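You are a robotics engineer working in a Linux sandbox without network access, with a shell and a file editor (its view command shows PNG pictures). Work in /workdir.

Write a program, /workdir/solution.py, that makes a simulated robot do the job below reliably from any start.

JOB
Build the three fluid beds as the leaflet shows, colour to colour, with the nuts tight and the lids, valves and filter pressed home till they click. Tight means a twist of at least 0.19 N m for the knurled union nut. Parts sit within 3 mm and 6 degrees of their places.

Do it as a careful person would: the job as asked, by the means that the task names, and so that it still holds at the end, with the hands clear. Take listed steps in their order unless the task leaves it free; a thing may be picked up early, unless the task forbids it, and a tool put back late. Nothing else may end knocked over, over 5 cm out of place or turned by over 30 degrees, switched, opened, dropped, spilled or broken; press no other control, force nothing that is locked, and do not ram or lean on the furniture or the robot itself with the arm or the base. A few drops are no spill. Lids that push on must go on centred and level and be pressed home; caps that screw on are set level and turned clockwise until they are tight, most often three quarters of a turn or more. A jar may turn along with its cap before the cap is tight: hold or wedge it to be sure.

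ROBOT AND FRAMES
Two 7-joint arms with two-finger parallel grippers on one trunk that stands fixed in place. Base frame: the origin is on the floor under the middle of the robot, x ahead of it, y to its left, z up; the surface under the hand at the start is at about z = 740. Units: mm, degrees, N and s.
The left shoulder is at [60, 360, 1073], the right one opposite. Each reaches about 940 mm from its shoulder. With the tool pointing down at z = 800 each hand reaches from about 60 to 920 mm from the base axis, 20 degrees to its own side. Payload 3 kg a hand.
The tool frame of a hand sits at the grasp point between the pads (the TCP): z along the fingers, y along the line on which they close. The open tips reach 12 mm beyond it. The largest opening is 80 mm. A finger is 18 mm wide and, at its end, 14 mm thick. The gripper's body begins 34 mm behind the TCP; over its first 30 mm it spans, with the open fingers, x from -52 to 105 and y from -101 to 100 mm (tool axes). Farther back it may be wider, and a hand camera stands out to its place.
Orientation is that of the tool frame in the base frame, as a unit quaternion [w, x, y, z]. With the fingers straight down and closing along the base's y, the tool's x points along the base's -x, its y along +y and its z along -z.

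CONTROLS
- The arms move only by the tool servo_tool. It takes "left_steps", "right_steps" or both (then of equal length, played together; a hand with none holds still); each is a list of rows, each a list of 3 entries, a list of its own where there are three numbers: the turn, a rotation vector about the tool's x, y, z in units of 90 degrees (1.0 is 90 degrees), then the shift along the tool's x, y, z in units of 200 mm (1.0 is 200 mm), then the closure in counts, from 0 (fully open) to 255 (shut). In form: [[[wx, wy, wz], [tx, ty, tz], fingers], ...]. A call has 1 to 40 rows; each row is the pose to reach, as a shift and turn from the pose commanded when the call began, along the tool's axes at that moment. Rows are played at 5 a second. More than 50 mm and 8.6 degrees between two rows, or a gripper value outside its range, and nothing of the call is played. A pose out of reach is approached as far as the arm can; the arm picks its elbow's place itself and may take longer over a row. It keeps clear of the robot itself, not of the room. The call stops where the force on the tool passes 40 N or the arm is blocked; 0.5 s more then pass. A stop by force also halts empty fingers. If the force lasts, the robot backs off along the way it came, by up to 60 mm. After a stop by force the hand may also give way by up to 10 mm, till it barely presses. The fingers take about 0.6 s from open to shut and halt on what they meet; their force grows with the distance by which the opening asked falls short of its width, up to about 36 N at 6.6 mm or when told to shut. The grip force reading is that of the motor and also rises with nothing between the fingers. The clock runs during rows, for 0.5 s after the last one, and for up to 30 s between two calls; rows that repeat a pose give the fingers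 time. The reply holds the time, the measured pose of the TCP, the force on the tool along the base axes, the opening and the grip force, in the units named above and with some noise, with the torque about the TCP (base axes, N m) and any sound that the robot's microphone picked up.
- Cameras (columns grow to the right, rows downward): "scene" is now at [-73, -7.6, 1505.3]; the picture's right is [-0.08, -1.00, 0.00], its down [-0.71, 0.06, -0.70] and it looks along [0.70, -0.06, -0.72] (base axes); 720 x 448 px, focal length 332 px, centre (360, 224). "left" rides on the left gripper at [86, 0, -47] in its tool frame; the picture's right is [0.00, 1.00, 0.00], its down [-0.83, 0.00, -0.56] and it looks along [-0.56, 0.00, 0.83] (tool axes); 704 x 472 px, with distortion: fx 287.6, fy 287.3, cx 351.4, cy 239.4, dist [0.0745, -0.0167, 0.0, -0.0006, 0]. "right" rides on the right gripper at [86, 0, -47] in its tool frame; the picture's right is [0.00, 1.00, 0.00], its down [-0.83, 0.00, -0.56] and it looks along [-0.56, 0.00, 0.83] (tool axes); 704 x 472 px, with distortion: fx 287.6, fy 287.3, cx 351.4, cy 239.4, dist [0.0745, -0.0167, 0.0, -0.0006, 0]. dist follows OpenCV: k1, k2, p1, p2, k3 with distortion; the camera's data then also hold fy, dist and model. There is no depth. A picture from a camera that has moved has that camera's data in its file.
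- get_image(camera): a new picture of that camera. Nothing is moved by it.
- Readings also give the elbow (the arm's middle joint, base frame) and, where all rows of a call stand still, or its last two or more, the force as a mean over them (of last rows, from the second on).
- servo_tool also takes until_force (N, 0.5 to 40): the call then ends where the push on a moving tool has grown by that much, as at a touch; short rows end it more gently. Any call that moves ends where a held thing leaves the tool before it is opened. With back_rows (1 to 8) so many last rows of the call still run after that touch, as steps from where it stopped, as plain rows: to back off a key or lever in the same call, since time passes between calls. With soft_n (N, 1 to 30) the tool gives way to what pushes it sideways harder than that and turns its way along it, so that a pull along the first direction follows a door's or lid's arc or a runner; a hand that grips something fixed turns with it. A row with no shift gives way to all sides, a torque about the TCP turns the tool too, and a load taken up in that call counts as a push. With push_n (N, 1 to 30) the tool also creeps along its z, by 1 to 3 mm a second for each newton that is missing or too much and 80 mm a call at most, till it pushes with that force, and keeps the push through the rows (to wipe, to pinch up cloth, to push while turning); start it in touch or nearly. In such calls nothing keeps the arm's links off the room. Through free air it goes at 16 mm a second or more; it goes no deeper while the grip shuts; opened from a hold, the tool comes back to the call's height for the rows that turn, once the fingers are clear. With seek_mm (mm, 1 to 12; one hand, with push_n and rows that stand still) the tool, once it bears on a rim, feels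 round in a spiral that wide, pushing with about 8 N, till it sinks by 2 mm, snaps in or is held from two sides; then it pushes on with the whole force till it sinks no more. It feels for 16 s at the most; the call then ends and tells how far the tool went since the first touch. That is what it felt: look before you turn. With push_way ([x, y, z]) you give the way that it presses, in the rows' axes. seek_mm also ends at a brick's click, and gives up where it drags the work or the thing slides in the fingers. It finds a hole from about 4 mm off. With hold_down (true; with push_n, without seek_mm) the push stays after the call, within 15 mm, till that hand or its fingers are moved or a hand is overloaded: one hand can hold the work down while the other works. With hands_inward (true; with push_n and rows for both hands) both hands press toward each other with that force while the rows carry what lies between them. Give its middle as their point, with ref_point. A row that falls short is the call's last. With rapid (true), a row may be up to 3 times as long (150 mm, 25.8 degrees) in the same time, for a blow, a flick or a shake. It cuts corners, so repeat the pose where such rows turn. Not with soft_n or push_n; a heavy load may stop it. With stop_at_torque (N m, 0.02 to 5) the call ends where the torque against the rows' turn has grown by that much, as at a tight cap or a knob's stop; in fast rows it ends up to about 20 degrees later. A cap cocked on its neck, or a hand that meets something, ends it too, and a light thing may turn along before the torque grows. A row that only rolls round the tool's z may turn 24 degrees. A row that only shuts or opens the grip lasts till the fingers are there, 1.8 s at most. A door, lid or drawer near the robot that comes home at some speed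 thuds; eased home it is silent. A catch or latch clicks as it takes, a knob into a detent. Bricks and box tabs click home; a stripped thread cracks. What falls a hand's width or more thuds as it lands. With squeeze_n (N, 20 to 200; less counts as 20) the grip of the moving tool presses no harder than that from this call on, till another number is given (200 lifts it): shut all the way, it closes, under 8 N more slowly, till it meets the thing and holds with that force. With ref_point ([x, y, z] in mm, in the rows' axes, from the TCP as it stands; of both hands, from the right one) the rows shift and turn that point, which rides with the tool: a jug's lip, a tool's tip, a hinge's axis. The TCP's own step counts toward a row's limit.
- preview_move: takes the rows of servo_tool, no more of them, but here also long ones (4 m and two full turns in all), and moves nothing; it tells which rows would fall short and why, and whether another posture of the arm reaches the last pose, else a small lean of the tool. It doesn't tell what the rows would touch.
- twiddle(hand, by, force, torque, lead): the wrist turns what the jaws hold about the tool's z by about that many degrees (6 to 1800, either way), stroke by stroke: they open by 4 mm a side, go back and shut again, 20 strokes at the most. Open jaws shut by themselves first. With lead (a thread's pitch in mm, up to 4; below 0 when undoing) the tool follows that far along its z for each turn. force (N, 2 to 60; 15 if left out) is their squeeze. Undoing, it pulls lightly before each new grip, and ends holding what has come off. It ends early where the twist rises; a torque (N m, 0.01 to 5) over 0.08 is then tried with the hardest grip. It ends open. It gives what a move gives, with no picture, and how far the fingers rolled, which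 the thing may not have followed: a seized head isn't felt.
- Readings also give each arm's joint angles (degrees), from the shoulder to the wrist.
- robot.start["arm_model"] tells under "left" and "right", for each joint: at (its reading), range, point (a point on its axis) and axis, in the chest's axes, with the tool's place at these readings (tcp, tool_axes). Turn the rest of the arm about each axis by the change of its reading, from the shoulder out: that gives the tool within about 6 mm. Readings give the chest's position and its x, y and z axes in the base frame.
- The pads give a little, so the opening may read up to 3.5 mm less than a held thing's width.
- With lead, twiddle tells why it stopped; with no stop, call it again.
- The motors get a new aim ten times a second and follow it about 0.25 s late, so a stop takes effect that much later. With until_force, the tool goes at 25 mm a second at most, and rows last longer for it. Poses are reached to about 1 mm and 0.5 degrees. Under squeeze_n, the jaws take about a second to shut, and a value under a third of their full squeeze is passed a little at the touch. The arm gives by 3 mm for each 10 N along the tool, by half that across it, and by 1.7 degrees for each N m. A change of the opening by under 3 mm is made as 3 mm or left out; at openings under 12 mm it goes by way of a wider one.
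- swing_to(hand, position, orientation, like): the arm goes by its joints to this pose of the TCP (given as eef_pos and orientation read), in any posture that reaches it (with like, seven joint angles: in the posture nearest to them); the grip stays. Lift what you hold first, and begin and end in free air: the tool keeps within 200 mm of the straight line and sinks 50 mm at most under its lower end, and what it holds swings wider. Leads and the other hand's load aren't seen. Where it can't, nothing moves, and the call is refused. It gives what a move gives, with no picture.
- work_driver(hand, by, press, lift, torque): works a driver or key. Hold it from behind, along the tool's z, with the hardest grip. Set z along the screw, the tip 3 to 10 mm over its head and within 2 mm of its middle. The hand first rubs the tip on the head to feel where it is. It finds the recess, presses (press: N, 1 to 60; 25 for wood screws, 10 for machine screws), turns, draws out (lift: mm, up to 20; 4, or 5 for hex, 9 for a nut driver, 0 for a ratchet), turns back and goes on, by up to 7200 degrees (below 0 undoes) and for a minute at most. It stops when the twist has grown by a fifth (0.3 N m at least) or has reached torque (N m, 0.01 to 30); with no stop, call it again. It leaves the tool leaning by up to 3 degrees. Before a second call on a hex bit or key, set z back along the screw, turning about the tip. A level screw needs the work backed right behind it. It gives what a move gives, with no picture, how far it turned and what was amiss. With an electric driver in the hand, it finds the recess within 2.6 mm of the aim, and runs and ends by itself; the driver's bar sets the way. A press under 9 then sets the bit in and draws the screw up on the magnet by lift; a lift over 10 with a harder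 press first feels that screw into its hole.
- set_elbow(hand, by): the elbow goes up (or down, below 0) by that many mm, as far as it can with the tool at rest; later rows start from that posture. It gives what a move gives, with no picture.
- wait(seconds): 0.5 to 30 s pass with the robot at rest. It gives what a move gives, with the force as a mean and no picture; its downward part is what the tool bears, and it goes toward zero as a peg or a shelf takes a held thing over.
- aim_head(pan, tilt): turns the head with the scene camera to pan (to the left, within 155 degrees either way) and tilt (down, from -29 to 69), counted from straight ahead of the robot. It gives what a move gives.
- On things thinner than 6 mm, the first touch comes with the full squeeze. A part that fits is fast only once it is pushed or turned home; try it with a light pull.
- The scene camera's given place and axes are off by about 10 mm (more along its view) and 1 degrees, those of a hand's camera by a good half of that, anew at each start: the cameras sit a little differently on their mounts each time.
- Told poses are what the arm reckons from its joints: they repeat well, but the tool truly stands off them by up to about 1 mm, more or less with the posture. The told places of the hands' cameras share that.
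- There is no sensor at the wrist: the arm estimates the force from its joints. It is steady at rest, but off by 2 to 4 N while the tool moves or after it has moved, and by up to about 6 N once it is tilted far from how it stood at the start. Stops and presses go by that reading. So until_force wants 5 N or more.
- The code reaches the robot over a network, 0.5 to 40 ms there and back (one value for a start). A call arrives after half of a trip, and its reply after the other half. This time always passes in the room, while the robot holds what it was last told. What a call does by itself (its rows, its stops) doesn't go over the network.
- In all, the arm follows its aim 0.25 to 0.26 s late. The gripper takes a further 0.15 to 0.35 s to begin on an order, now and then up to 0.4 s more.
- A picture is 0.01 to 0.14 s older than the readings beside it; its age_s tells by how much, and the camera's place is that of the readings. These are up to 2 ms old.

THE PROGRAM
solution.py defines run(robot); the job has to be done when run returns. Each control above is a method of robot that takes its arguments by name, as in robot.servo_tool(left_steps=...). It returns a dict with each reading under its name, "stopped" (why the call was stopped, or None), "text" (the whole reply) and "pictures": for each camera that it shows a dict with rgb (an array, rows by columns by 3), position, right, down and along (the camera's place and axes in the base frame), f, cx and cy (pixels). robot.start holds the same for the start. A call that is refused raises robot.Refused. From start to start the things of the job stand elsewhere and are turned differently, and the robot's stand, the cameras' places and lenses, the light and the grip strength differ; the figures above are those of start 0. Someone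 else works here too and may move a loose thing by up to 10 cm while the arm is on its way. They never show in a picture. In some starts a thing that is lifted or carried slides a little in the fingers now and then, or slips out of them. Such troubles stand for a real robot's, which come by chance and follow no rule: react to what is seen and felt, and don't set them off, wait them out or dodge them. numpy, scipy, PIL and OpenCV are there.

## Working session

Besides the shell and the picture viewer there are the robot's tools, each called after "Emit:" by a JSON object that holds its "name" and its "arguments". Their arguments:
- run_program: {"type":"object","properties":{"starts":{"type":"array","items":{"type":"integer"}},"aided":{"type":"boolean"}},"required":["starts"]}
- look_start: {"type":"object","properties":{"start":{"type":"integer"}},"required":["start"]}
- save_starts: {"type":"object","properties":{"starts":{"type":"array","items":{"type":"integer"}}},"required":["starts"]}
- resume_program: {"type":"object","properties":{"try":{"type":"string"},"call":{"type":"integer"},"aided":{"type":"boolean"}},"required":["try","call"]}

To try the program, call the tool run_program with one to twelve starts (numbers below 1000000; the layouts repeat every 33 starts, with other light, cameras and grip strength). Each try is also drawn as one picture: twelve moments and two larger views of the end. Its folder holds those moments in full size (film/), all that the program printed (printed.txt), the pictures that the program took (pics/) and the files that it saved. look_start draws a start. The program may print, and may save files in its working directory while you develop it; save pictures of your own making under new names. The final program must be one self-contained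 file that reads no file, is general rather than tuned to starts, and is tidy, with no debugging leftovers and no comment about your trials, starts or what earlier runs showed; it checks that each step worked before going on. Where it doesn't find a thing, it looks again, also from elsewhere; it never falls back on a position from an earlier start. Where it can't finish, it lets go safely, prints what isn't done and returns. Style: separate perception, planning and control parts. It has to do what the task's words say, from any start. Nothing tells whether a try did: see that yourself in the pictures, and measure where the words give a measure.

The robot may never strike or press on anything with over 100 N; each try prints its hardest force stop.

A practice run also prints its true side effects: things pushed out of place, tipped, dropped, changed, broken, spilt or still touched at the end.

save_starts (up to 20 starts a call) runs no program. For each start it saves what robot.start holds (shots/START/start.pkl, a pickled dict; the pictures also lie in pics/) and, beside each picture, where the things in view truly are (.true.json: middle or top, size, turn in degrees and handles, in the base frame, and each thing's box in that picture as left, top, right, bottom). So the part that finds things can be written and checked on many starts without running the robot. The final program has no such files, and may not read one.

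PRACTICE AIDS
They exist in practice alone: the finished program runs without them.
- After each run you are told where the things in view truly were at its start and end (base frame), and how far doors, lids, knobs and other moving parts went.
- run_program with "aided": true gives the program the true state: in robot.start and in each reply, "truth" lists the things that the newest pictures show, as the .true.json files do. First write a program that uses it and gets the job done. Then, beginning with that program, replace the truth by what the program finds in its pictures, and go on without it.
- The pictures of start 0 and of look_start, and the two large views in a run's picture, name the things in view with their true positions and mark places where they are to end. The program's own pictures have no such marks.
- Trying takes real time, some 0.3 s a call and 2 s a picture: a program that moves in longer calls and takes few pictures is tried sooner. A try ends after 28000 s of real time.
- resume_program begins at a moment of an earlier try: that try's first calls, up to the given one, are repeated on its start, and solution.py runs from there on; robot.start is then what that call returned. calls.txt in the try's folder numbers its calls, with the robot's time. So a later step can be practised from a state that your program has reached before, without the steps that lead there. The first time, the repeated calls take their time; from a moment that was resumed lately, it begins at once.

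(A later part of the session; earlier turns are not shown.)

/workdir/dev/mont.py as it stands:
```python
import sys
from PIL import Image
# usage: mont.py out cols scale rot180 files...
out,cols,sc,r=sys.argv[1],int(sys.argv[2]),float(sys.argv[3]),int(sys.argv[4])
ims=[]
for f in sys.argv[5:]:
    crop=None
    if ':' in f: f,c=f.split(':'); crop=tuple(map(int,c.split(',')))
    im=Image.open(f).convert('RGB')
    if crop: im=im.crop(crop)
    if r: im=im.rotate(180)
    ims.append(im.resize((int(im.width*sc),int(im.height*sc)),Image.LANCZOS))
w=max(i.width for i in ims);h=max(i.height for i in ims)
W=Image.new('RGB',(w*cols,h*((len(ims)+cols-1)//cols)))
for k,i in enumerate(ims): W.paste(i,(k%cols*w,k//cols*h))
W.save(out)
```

View /tmp/m.png

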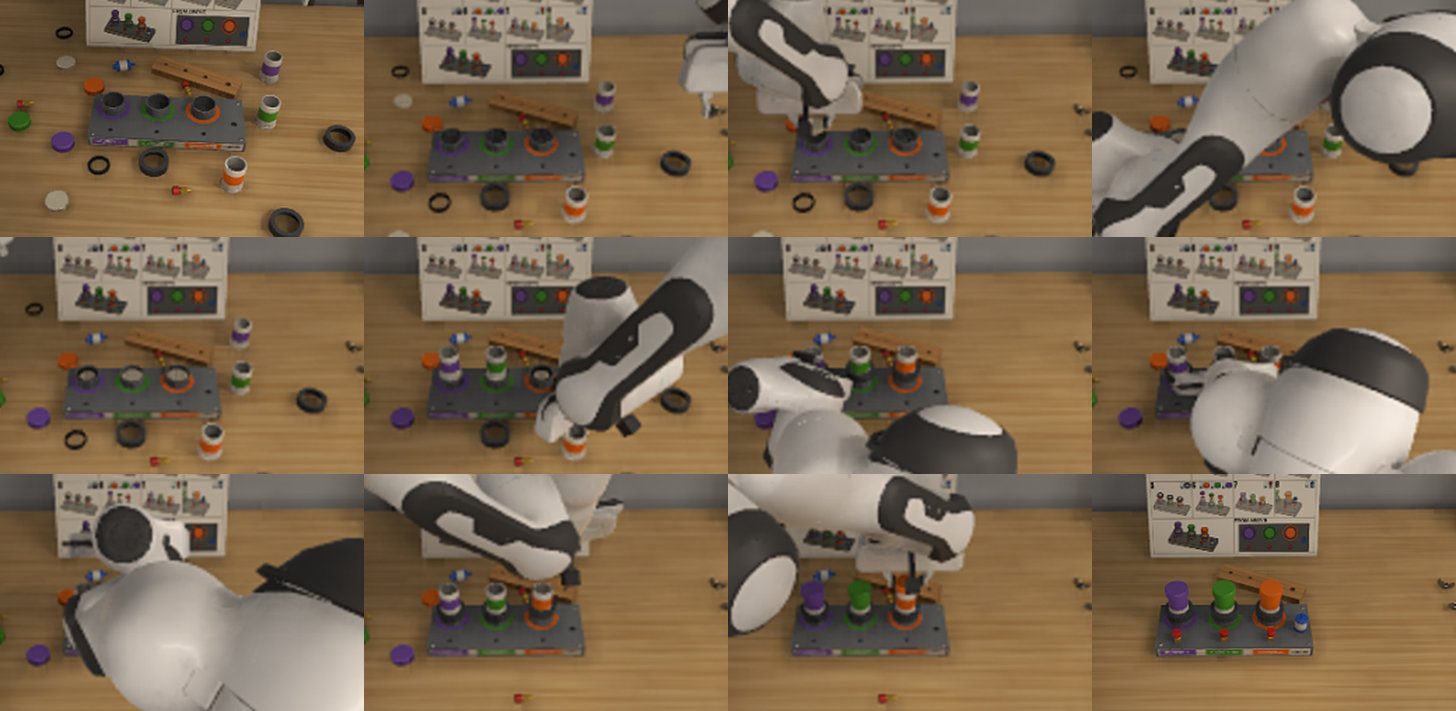

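View /tmp/m2.png

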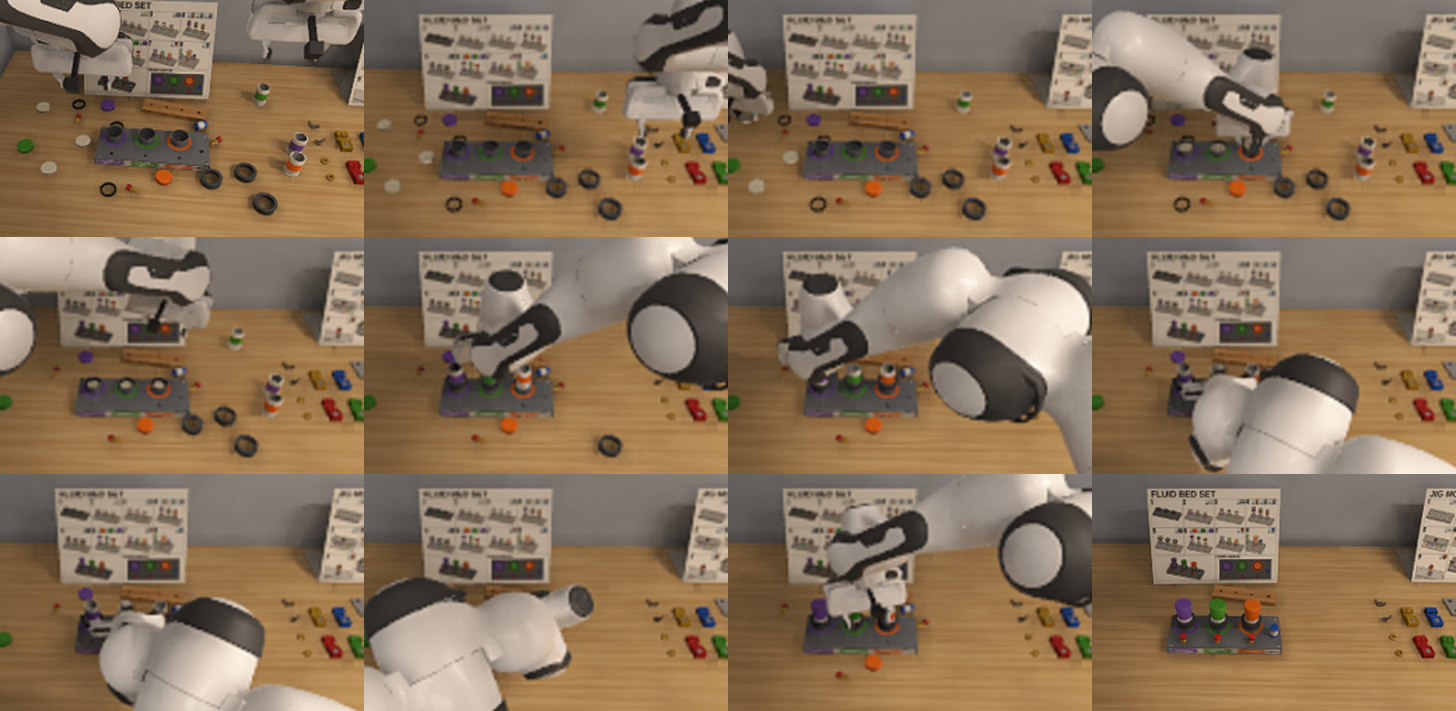

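```bash
cd /workdir; grep -n "passed\|limit" runs/04[0-6]*/log.txt runs/03[3-7]*/log.txt | cut -c1-240 | head; echo; grep -n "STOP" runs/042_start7/log.txt | grep -v "until_f\|stop_at\|held thing" | cut -c1-260; n=$(grep -n "STOP" runs/042_start7/log.txt | grep -v "until_f\|stop_at\|held thing" | head -1 | cut -d: -f1); sed -n "$((n-16)),$((n+8))p" runs/042_start7/log.txt | cut -c1-200
```

```text
runs/041_start135/log.txt:1085: 707   1258      . servo r 7 stop_at [595.2  89.1 802.6] F [-6.3  4.5  2. ] Mz -0.32 w 0.0 q [ 94  67 -54 106  -1  12  84] STOP stopped in row 6 (right hand): the force on the tool passed its limit at 67 N (th
runs/041_start135/log.txt:1088: 709   1262    TROUBLE the right arm was stopped: stopped in row 6 (right hand): the force on the tool passed its limit at 67 N (the readings are from after the stop); the commanded pose is now the measured on
runs/041_start135/log.txt:1183: 780   1408      . servo r 7 stop_at [594.8  88.1 801.4] F [-5.4  3.5  1. ] Mz -0.04 w 0.0 q [100  75 -58 106  28  10  61] STOP stopped in row 5 (right hand): the force on the tool passed its limit at 44 N (th
runs/041_start7/log.txt:1104: 729   1268      . servo r 2 [612.4  81.8 796.6] F [-0.5 -2.6  3.2] Mz 0.09 w 50.3 q [ 91  68 -53 107  -4   2  80] STOP stopped in row 1 (right hand): the force on the tool passed its limit at 40 N (the readings
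runs/041_start7/log.txt:1112: 735   1276      . servo r 2 [613.   81.8 796.9] F [-1.3 -2.9  3.1] Mz 0.2 w 50.3 q [ 91  68 -54 107  -3   2  80] STOP stopped in row 1 (right hand): the force on the tool passed its limit at 40 N (the readings 
runs/042_start7/log.txt:478: 317    565         . servo l 2 [860.6 224.9 760.2] F [-1.  -0.6  4.5] Mz -0.05 w 3.7 q [ 11  68  -5  62  26  37 -54] STOP stopped in row 1 (left hand): the force on the tool passed its limit at 43 N (the reading
runs/035_start40/log.txt:272: 181    279         . servo l 2 [860.6 225.3 758.4] F [ 0.4 -1.7  3.2] Mz -0.08 w 7.0 q [ -1  69  14  63   1  34 -43] STOP stopped in row 1 (left hand): the force on the tool passed its limit at 40 N (the readin
runs/035_start40/log.txt:915: 551   1015     . servo r 6 [641.1  78.5 861.3] F [-1.1  1.9  0.8] Mz -0.06 w 10.0 q [33 45  5 83 -6 50 41] STOP stopped in row 6 (right hand): the force on the tool passed its limit at 46 N (the readings are fr

478: 317    565         . servo l 2 [860.6 224.9 760.2] F [-1.  -0.6  4.5] Mz -0.05 w 3.7 q [ 11  68  -5  62  26  37 -54] STOP stopped in row 1 (left hand): the force on the tool passed its limit at 43 N (the readings are from after the stop); the commanded po
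 310    552  persist
 310    552   find_missing
 310    552   fit ring [ 0.  0. 17.] t0 h0
 310    552    set_aside ring [873.9 238.5 744.5] t1 h-135
 310    552     take ring [873.9 238.5 744.5] t1 h-135 
 311    556        . servo l 12 [866.3 246.1 872.1] F [ 0.8 -2.  -0.4] Mz -0.03 w 79.9 q [ 13  62 -12  54  20  58 -46] 
 312    556        look take
 312    556      measure ring [873.9 238.5 744.5] t1 h-135  left
 312    556       -> ring [873.6 237.8 744.3] t0 h0 
 313    559        . servo l 2 [866.3 245.9 872.3] F [ 0.7 -1.9 -0.2] Mz -0.04 w 19.0 q [ 13  62 -12  54  20  58 -46] 
 314    561        . servo l 6 [860.3 224.2 800.9] F [ 0.7 -1.1  0.3] Mz 0.03 w 19.0 q [ 12  63  -6  65  26  39 -54] 
 315    561        look take
 315    561      measure ring [873.6 237.8 744.3] t0 h0  left
 315    561       -> ring [873.5 238.  744.3] t0 h0 
 315    561      grip ring [873.5 238.  744.3] t0 h0 
 316    563         . servo l 10 until_f [860.6 224.5 756.4] F [-0.1  0.   0.3] Mz -0.1 w 19.0 q [ 11  68  -5  61  26  37 -54] 
 317    565         . servo l 2 [860.6 224.9 760.2] F [-1.  -0.6  4.5] Mz -0.05 w 3.7 q [ 11  68  -5  62  26  37 -54] STOP stopped in row 1 (left hand): the force on the tool passed its limit at 43 N 
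 318    567         . servo l 3 until_f [860.5 224.9 787.4] F [ 0.6 -1.   0.4] Mz -0.11 w 3.7 q [ 12  64  -5  64  26  38 -54] 
 318    567       held ring [ 5.6 18.5 15. ] t160 h180 left yaw -45 lean 20 open 19
 318    567     put_down
 319    572        . servo l 25 [507.3 205.9 786.1] F [ 0.5 -0.8  0.5] Mz -0.02 w 3.7 q [ 30  26   2 145  51 -14 -20] 
 320    575        . servo l 10 until_f [507.5 205.6 760.1] F [ 0.1 -0.8 -0.2] Mz 0.08 w 3.7 q [ 23  31   7 144  46 -18 -18] 
 321    576        . servo l 2 [507.5 205.6 760.1] F [ 0.3 -0.5 -0.4] Mz 0.11 w 13.6 q [ 23  31   7 144  46 -18 -18] 
 322    577        . servo l 2 [507.7 205.7 775.8] F [ 0.7 -0.9  0.2] Mz -0.03 w 13.6 q [ 27  28   4 145  49 -16 -19] 
 322    577    take ring [507.3 224.1 744.4] t0 h117 
```

Emit:
{"name": "run_program", "arguments": {"starts": [170,172,176,187,191,197]}}

```text
start 170: the program ran to its end; ended at 2181 s after 1312 calls; force stops 0; side effects: none; picture: runs/048_start170/film.png
truly, at the start (base frame, mm): porous disc middle [572.0, 285.0, 745.0], turned 100.0 degrees; sealing ring middle [859.0, 247.0, 744.0], turned -178.0 degrees; powder tube middle [733.0, -404.0, 771.0], turned 121.0 degrees; porous disc middle [773.0, 216.0, 745.0], turned 80.0 degrees; sealing ring middle [755.0, 315.0, 744.0], turned 129.0 degrees; powder tube middle [684.0, -211.0, 771.0], turned -40.0 degrees; porous disc middle [543.0, 399.0, 745.0], turned 95.0 degrees; sealing ring middle [417.0, 32.0, 744.0], turned -163.0 degrees; powder tube middle [894.0, -430.0, 771.0], turned -98.0 degrees; knurled union nut middle [438.0, -366.0, 749.0], turned 34.0 degrees; dust lid middle [695.0, 57.0, 747.0], turned -41.0 degrees; needle valve middle [455.0, -84.0, 748.0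], turned -156.0 degrees; knurled union nut middle [371.0, -147.0, 749.0], turned -97.0 degrees; dust lid middle [675.0, 150.0, 747.0], turned 102.0 degrees; needle valve middle [675.0, 214.0, 748.0], turned -88.0 degrees; knurled union nut middle [474.0, -211.0, 749.0], turned 83.0 degrees
truly, at the end (base frame, mm): powder tube middle [627.0, 80.0, 820.0], turned 105.0 degrees; powder tube middle [627.0, -15.0, 820.0], turned -69.0 degrees; powder tube middle [627.0, -109.0, 820.0], turned -158.0 degrees; knurled union nut middle [627.0, -110.0, 792.0], turned 64.0 degrees; dust lid middle [627.0, 80.0, 847.0], turned -56.0 degrees; needle valve middle [563.0, -15.0, 777.0], turned -169.0 degrees; knurled union nut middle [627.0, 80.0, 792.0], turned -109.0 degrees; dust lid middle [627.0, -15.0, 847.0], turned -170.0 degrees; needle valve middle [563.0, 80.0, 777.0], turned -168.0 degrees; knurled union nut middle [627.0, -15.0, 792.0], turned 84.0 degrees; dust lid middle [627.0, -109.0, 847.0], turned -35.0 degrees; needle valve middle [562.0, -110.0, 777.0], turned -176.0 degrees; air filter middle [593.0, -173.0, 787.0], turned 94.0 degrees
Trying again: the disc is no longer where it was.
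Trying again: the disc is no longer where it was.
Trying again: the filter can't be taken as planned.
The three fluid beds are built.

start 172: the program ran to its end; ended at 2218 s after 1287 calls; force stops 0; side effects: none; picture: runs/048_start172/film.png
truly, at the start (base frame, mm): porous disc middle [692.0, 398.0, 745.0], turned 123.0 degrees; sealing ring middle [565.0, 339.0, 744.0], turned 69.0 degrees; powder tube middle [783.0, -365.0, 771.0], turned -88.0 degrees; porous disc middle [433.0, 237.0, 745.0], turned 135.0 degrees; sealing ring middle [676.0, 185.0, 744.0], turned -81.0 degrees; powder tube middle [469.0, -421.0, 771.0], turned -5.0 degrees; porous disc middle [504.0, 156.0, 745.0], turned 104.0 degrees; sealing ring middle [874.0, 238.0, 744.0], turned 142.0 degrees; powder tube middle [410.0, -127.0, 771.0], turned 179.0 degrees; knurled union nut middle [466.0, -239.0, 749.0], turned -112.0 degrees; dust lid middle [742.0, 269.0, 747.0], turned -95.0 degrees; needle valve middle [588.0, 148.0, 748.0], turned 14.0 degrees; knurled union nut middle [677.0, -444.0, 749.0], turned 81.0 degrees; dust lid middle [881.0, 316.0, 747.0], turned 110.0 degrees; needle valve middle [763.0, -268.0, 748.0], turned 104.0 degrees; knurled union nut middle [655.0, -227.0, 749.0], turned -145.0 degrees
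truly, at the end (base frame, mm): powder tube middle [627.0, 80.0, 820.0], turned -104.0 degrees; powder tube middle [627.0, -14.0, 820.0], turned -19.0 degrees; powder tube middle [627.0, -110.0, 820.0], turned 119.0 degrees; knurled union nut middle [627.0, -15.0, 792.0], turned -98.0 degrees; dust lid middle [627.0, 80.0, 847.0], turned -65.0 degrees; needle valve middle [563.0, 80.0, 777.0], turned 147.0 degrees; knurled union nut middle [627.0, -110.0, 792.0], turned 110.0 degrees; dust lid middle [627.0, -14.0, 847.0], turned -174.0 degrees; needle valve middle [563.0, -110.0, 777.0], turned 145.0 degrees; knurled union nut middle [627.0, 80.0, 792.0], turned -175.0 degrees; dust lid middle [627.0, -110.0, 847.0], turned -74.0 degrees; needle valve middle [563.0, -15.0, 777.0], turned 166.0 degrees; air filter middle [593.0, -173.0, 787.0], turned -142.0 degrees
Trying again: the disc is no longer where it was.
The three fluid beds are built.

start 176: the program ran to its end; ended at 2329 s after 1364 calls; force stops 0; side effects: none; picture: runs/048_start176/film.png
truly, at the start (base frame, mm): porous disc middle [617.0, 291.0, 745.0], turned -8.0 degrees; sealing ring middle [512.0, 105.0, 744.0], turned -22.0 degrees; powder tube middle [802.0, -302.0, 771.0], turned -56.0 degrees; porous disc middle [528.0, 200.0, 745.0], turned -16.0 degrees; sealing ring middle [548.0, 292.0, 744.0], turned 8.0 degrees; powder tube middle [560.0, -299.0, 771.0], turned -96.0 degrees; porous disc middle [769.0, 354.0, 745.0], turned -48.0 degrees; sealing ring middle [858.0, 204.0, 744.0], turned 114.0 degrees; powder tube middle [460.0, -296.0, 771.0], turned -156.0 degrees; knurled union nut middle [458.0, -9.0, 749.0], turned 47.0 degrees; dust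 lid middle [821.0, 103.0, 747.0], turned -79.0 degrees; needle valve middle [779.0, 169.0, 748.0], turned -54.0 degrees; knurled union nut middle [587.0, -182.0, 749.0], turned 165.0 degrees; dust lid middle [940.0, 285.0, 747.0], turned 138.0 degrees; needle valve middle [522.0, 100.0, 754.0], turned 108.0 degrees; knurled union nut middle [716.0, -314.0, 749.0], turned 108.0 degrees
truly, at the end (base frame, mm): powder tube middle [676.0, 130.0, 820.0], turned -87.0 degrees; powder tube middle [677.0, 35.0, 820.0], turned -124.0 degrees; powder tube middle [677.0, -59.0, 820.0], turned 174.0 degrees; knurled union nut middle [677.0, 130.0, 792.0], turned 31.0 degrees; dust lid middle [676.0, 130.0, 847.0], turned -4.0 degrees; needle valve middle [613.0, 35.0, 777.0], turned 166.0 degrees; knurled union nut middle [677.0, 35.0, 792.0], turned 165.0 degrees; dust lid middle [677.0, 35.0, 847.0], turned 63.0 degrees; needle valve middle [613.0, 130.0, 777.0], turned -166.0 degrees; knurled union nut middle [677.0, -60.0, 792.0], turned 124.0 degrees; dust lid middle [677.0, -59.0, 847.0], turned 107.0 degrees; needle valve middle [613.0, -60.0, 777.0], turned 168.0 degrees; air filter middle [643.0, -123.0, 787.0], turned -162.0 degrees
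The three fluid beds are built.

start 187: the program ran to its end; ended at 2225 s after 1334 calls; force stops 0; side effects: none; picture: runs/048_start187/film.png
truly, at the start (base frame, mm): porous disc middle [628.0, 396.0, 745.0], turned 163.0 degrees; sealing ring middle [710.0, 367.0, 744.0], turned -2.0 degrees; powder tube middle [684.0, -290.0, 771.0], turned 59.0 degrees; porous disc middle [569.0, 116.0, 745.0], turned -168.0 degrees; sealing ring middle [655.0, 293.0, 744.0], turned -21.0 degrees; powder tube middle [521.0, -421.0, 771.0], turned -133.0 degrees; porous disc middle [907.0, 329.0, 745.0], turned -158.0 degrees; sealing ring middle [406.0, 238.0, 744.0], turned -102.0 degrees; powder tube middle [599.0, -238.0, 771.0], turned -166.0 degrees; knurled union nut middle [421.0, -302.0, 749.0], turned 17.0 degrees; dust lid middle [760.0, 144.0, 747.0], turned 137.0 degrees; needle valve middle [923.0, 264.0, 748.0], turned 8.0 degrees; knurled union nut middle [880.0, -388.0, 749.0], turned 47.0 degrees; dust lid middle [767.0, 269.0, 747.0], turned -104.0 degrees; needle valve middle [661.0, 195.0, 748.0], turned 158.0 degrees; knurled union nut middle [518.0, -138.0, 749.0], turned -150.0 degrees
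truly, at the end (base frame, mm): powder tube middle [676.0, 130.0, 820.0], turned 30.0 degrees; powder tube middle [677.0, 35.0, 820.0], turned -147.0 degrees; powder tube middle [677.0, -61.0, 820.0], turned 165.0 degrees; knurled union nut middle [677.0, 35.0, 792.0], turned 49.0 degrees; dust lid middle [676.0, 130.0, 847.0], turned 167.0 degrees; needle valve middle [613.0, 35.0, 777.0], turned -169.0 degrees; knurled union nut middle [677.0, -60.0, 792.0], turned 34.0 degrees; dust lid middle [677.0, 35.0, 847.0], turned -75.0 degrees; needle valve middle [614.0, 130.0, 777.0], turned 155.0 degrees; knurled union nut middle [677.0, 130.0, 792.0], turned -148.0 degrees; dust lid middle [677.0, -61.0, 847.0], turned -52.0 degrees; needle valve middle [613.0, -60.0, 777.0], turned -175.0 degrees; air filter middle [643.0, -123.0, 787.0], turned -179.0 degrees
Trying again: the fingers missed the ring.
The three fluid beds are built.

start 191: the program ran to its end; ended at 2244 s after 1285 calls; force stops 0; side effects: none; picture: runs/048_start191/film.png
truly, at the start (base frame, mm): porous disc middle [512.0, -2.0, 745.0], turned 146.0 degrees; sealing ring middle [751.0, 173.0, 744.0], turned -163.0 degrees; powder tube middle [643.0, -253.0, 771.0], turned -176.0 degrees; porous disc middle [486.0, 114.0, 745.0], turned -114.0 degrees; sealing ring middle [815.0, 362.0, 744.0], turned 109.0 degrees; powder tube middle [698.0, -405.0, 771.0], turned 146.0 degrees; porous disc middle [892.0, 269.0, 745.0], turned 129.0 degrees; sealing ring middle [433.0, 232.0, 744.0], turned -151.0 degrees; powder tube middle [600.0, -343.0, 771.0], turned 173.0 degrees; knurled union nut middle [402.0, -353.0, 749.0], turned -116.0 degrees; dust lid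 middle [658.0, 249.0, 747.0], turned 174.0 degrees; needle valve middle [689.0, -37.0, 748.0], turned 84.0 degrees; knurled union nut middle [507.0, -82.0, 749.0], turned -95.0 degrees; dust lid middle [767.0, 248.0, 747.0], turned -79.0 degrees; needle valve middle [652.0, 146.0, 748.0], turned 172.0 degrees; knurled union nut middle [802.0, -252.0, 749.0], turned -92.0 degrees
truly, at the end (base frame, mm): powder tube middle [627.0, 79.0, 820.0], turned 154.0 degrees; powder tube middle [627.0, -16.0, 820.0], turned 131.0 degrees; powder tube middle [626.0, -110.0, 820.0], turned 158.0 degrees; knurled union nut middle [627.0, -110.0, 792.0], turned -129.0 degrees; dust lid middle [627.0, 79.0, 847.0], turned -156.0 degrees; needle valve middle [563.0, -110.0, 777.0], turned 124.0 degrees; knurled union nut middle [627.0, 80.0, 792.0], turned -66.0 degrees; dust lid middle [627.0, -16.0, 847.0], turned -49.0 degrees; needle valve middle [563.0, 80.0, 777.0], turned 168.0 degrees; knurled union nut middle [627.0, -15.0, 792.0], turned -47.0 degrees; dust lid middle [626.0, -110.0, 847.0], turned 32.0 degrees; needle valve middle [563.0, -15.0, 777.0], turned 169.0 degrees; air filter middle [593.0, -173.0, 787.0], turned -110.0 degrees
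Trying again: the ring is no longer where it was.
The three fluid beds are built.

start 197: the program ran to its end; ended at 2228 s after 1304 calls; force stops 0; side effects: none; picture: runs/048_start197/film.png
truly, at the start (base frame, mm): porous disc middle [848.0, 336.0, 745.0], turned -148.0 degrees; sealing ring middle [595.0, 206.0, 744.0], turned 95.0 degrees; powder tube middle [836.0, -451.0, 771.0], turned -57.0 degrees; porous disc middle [471.0, 34.0, 745.0], turned 3.0 degrees; sealing ring middle [708.0, 233.0, 744.0], turned -66.0 degrees; powder tube middle [352.0, -269.0, 771.0], turned 127.0 degrees; porous disc middle [715.0, 87.0, 745.0], turned -108.0 degrees; sealing ring middle [519.0, 408.0, 744.0], turned -105.0 degrees; powder tube middle [736.0, -347.0, 771.0], turned -172.0 degrees; knurled union nut middle [629.0, -290.0, 749.0], turned 45.0 degrees; dust lid middle [770.0, 317.0, 747.0], turned 118.0 degrees; needle valve middle [826.0, -196.0, 748.0], turned -36.0 degrees; knurled union nut middle [505.0, -350.0, 749.0], turned -86.0 degrees; dust lid middle [789.0, 197.0, 747.0], turned -97.0 degrees; needle valve middle [441.0, -153.0, 748.0], turned 134.0 degrees; knurled union nut middle [734.0, -267.0, 749.0], turned -85.0 degrees
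truly, at the end (base frame, mm): powder tube middle [627.0, 80.0, 820.0], turned -57.0 degrees; powder tube middle [627.0, -15.0, 820.0], turned 37.0 degrees; powder tube middle [627.0, -111.0, 820.0], turned 172.0 degrees; knurled union nut middle [627.0, -15.0, 792.0], turned 60.0 degrees; dust lid middle [627.0, 80.0, 847.0], turned 148.0 degrees; needle valve middle [563.0, -110.0, 777.0], turned -163.0 degrees; knurled union nut middle [627.0, -110.0, 792.0], turned -56.0 degrees; dust lid middle [627.0, -15.0, 847.0], turned -66.0 degrees; needle valve middle [563.0, -15.0, 777.0], turned 150.0 degrees; knurled union nut middle [627.0, 80.0, 792.0], turned -70.0 degrees; dust lid middle [627.0, -111.0, 847.0], turned -166.0 degrees; needle valve middle [563.0, 80.0, 777.0], turned -159.0 degrees; air filter middle [593.0, -173.0, 787.0], turned -98.0 degrees
The three fluid beds are built.
```

```bash
cd /workdir; cmp solution.py dev/bak/final_run047.py && cmp solution.py runs/048_start197/solution.py && echo same; F=""; for n in 170 172 176 187 191 197; do F="$F $(ls runs/048_start$n/film/11_*.png):250,130,450,260"; done; python dev/mont.py /tmp/m.png 3 2.4 0 $F; cat runs/04[78]_start*/printed.txt | sed 's/stopped in row [0-9]* (.* hand): //; s/left arm\|right arm/arm/' | cut -c1-80 | sort | uniq -c
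```

```text
same
     12 The three fluid beds are built.
      4 Trying again: the arm was stopped: the held thing left the tool; the commanded p
      3 Trying again: the disc is no longer where it was.
      2 Trying again: the filter can't be taken as planned.
      2 Trying again: the fingers missed the nut.
      2 Trying again: the fingers missed the ring.
      2 Trying again: the ring is no longer where it was.
```

View /tmp/m.png

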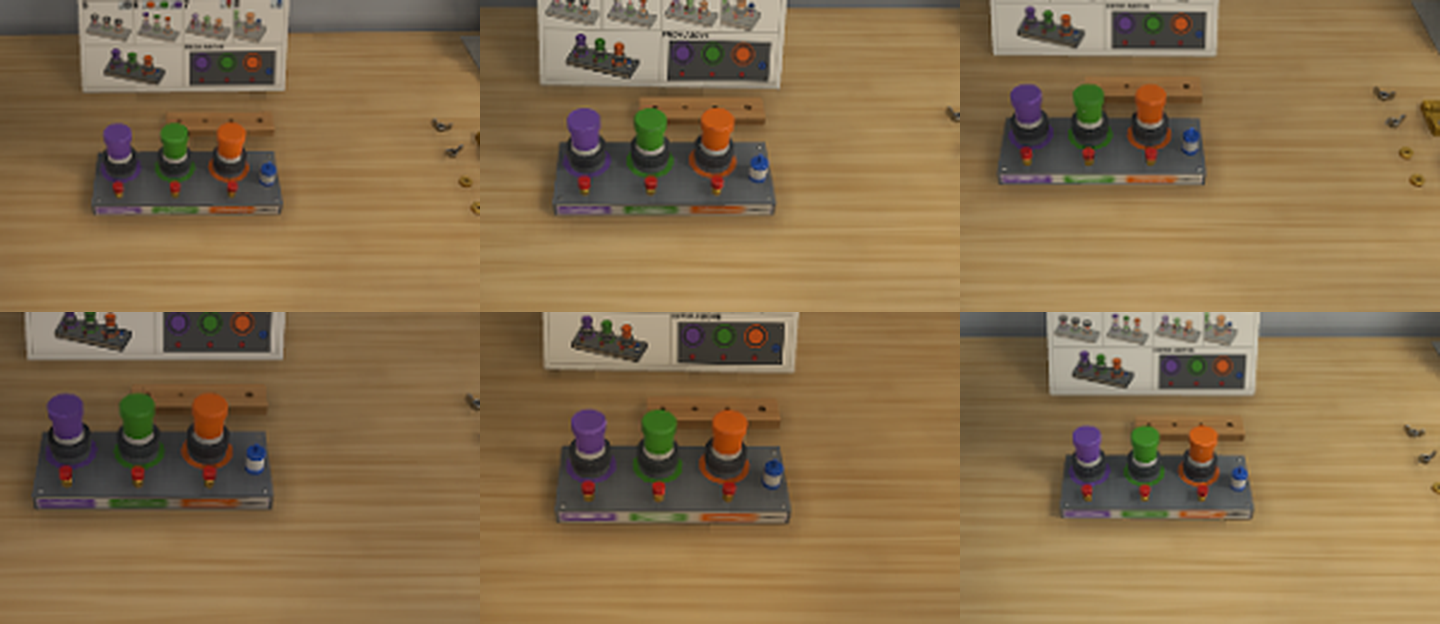

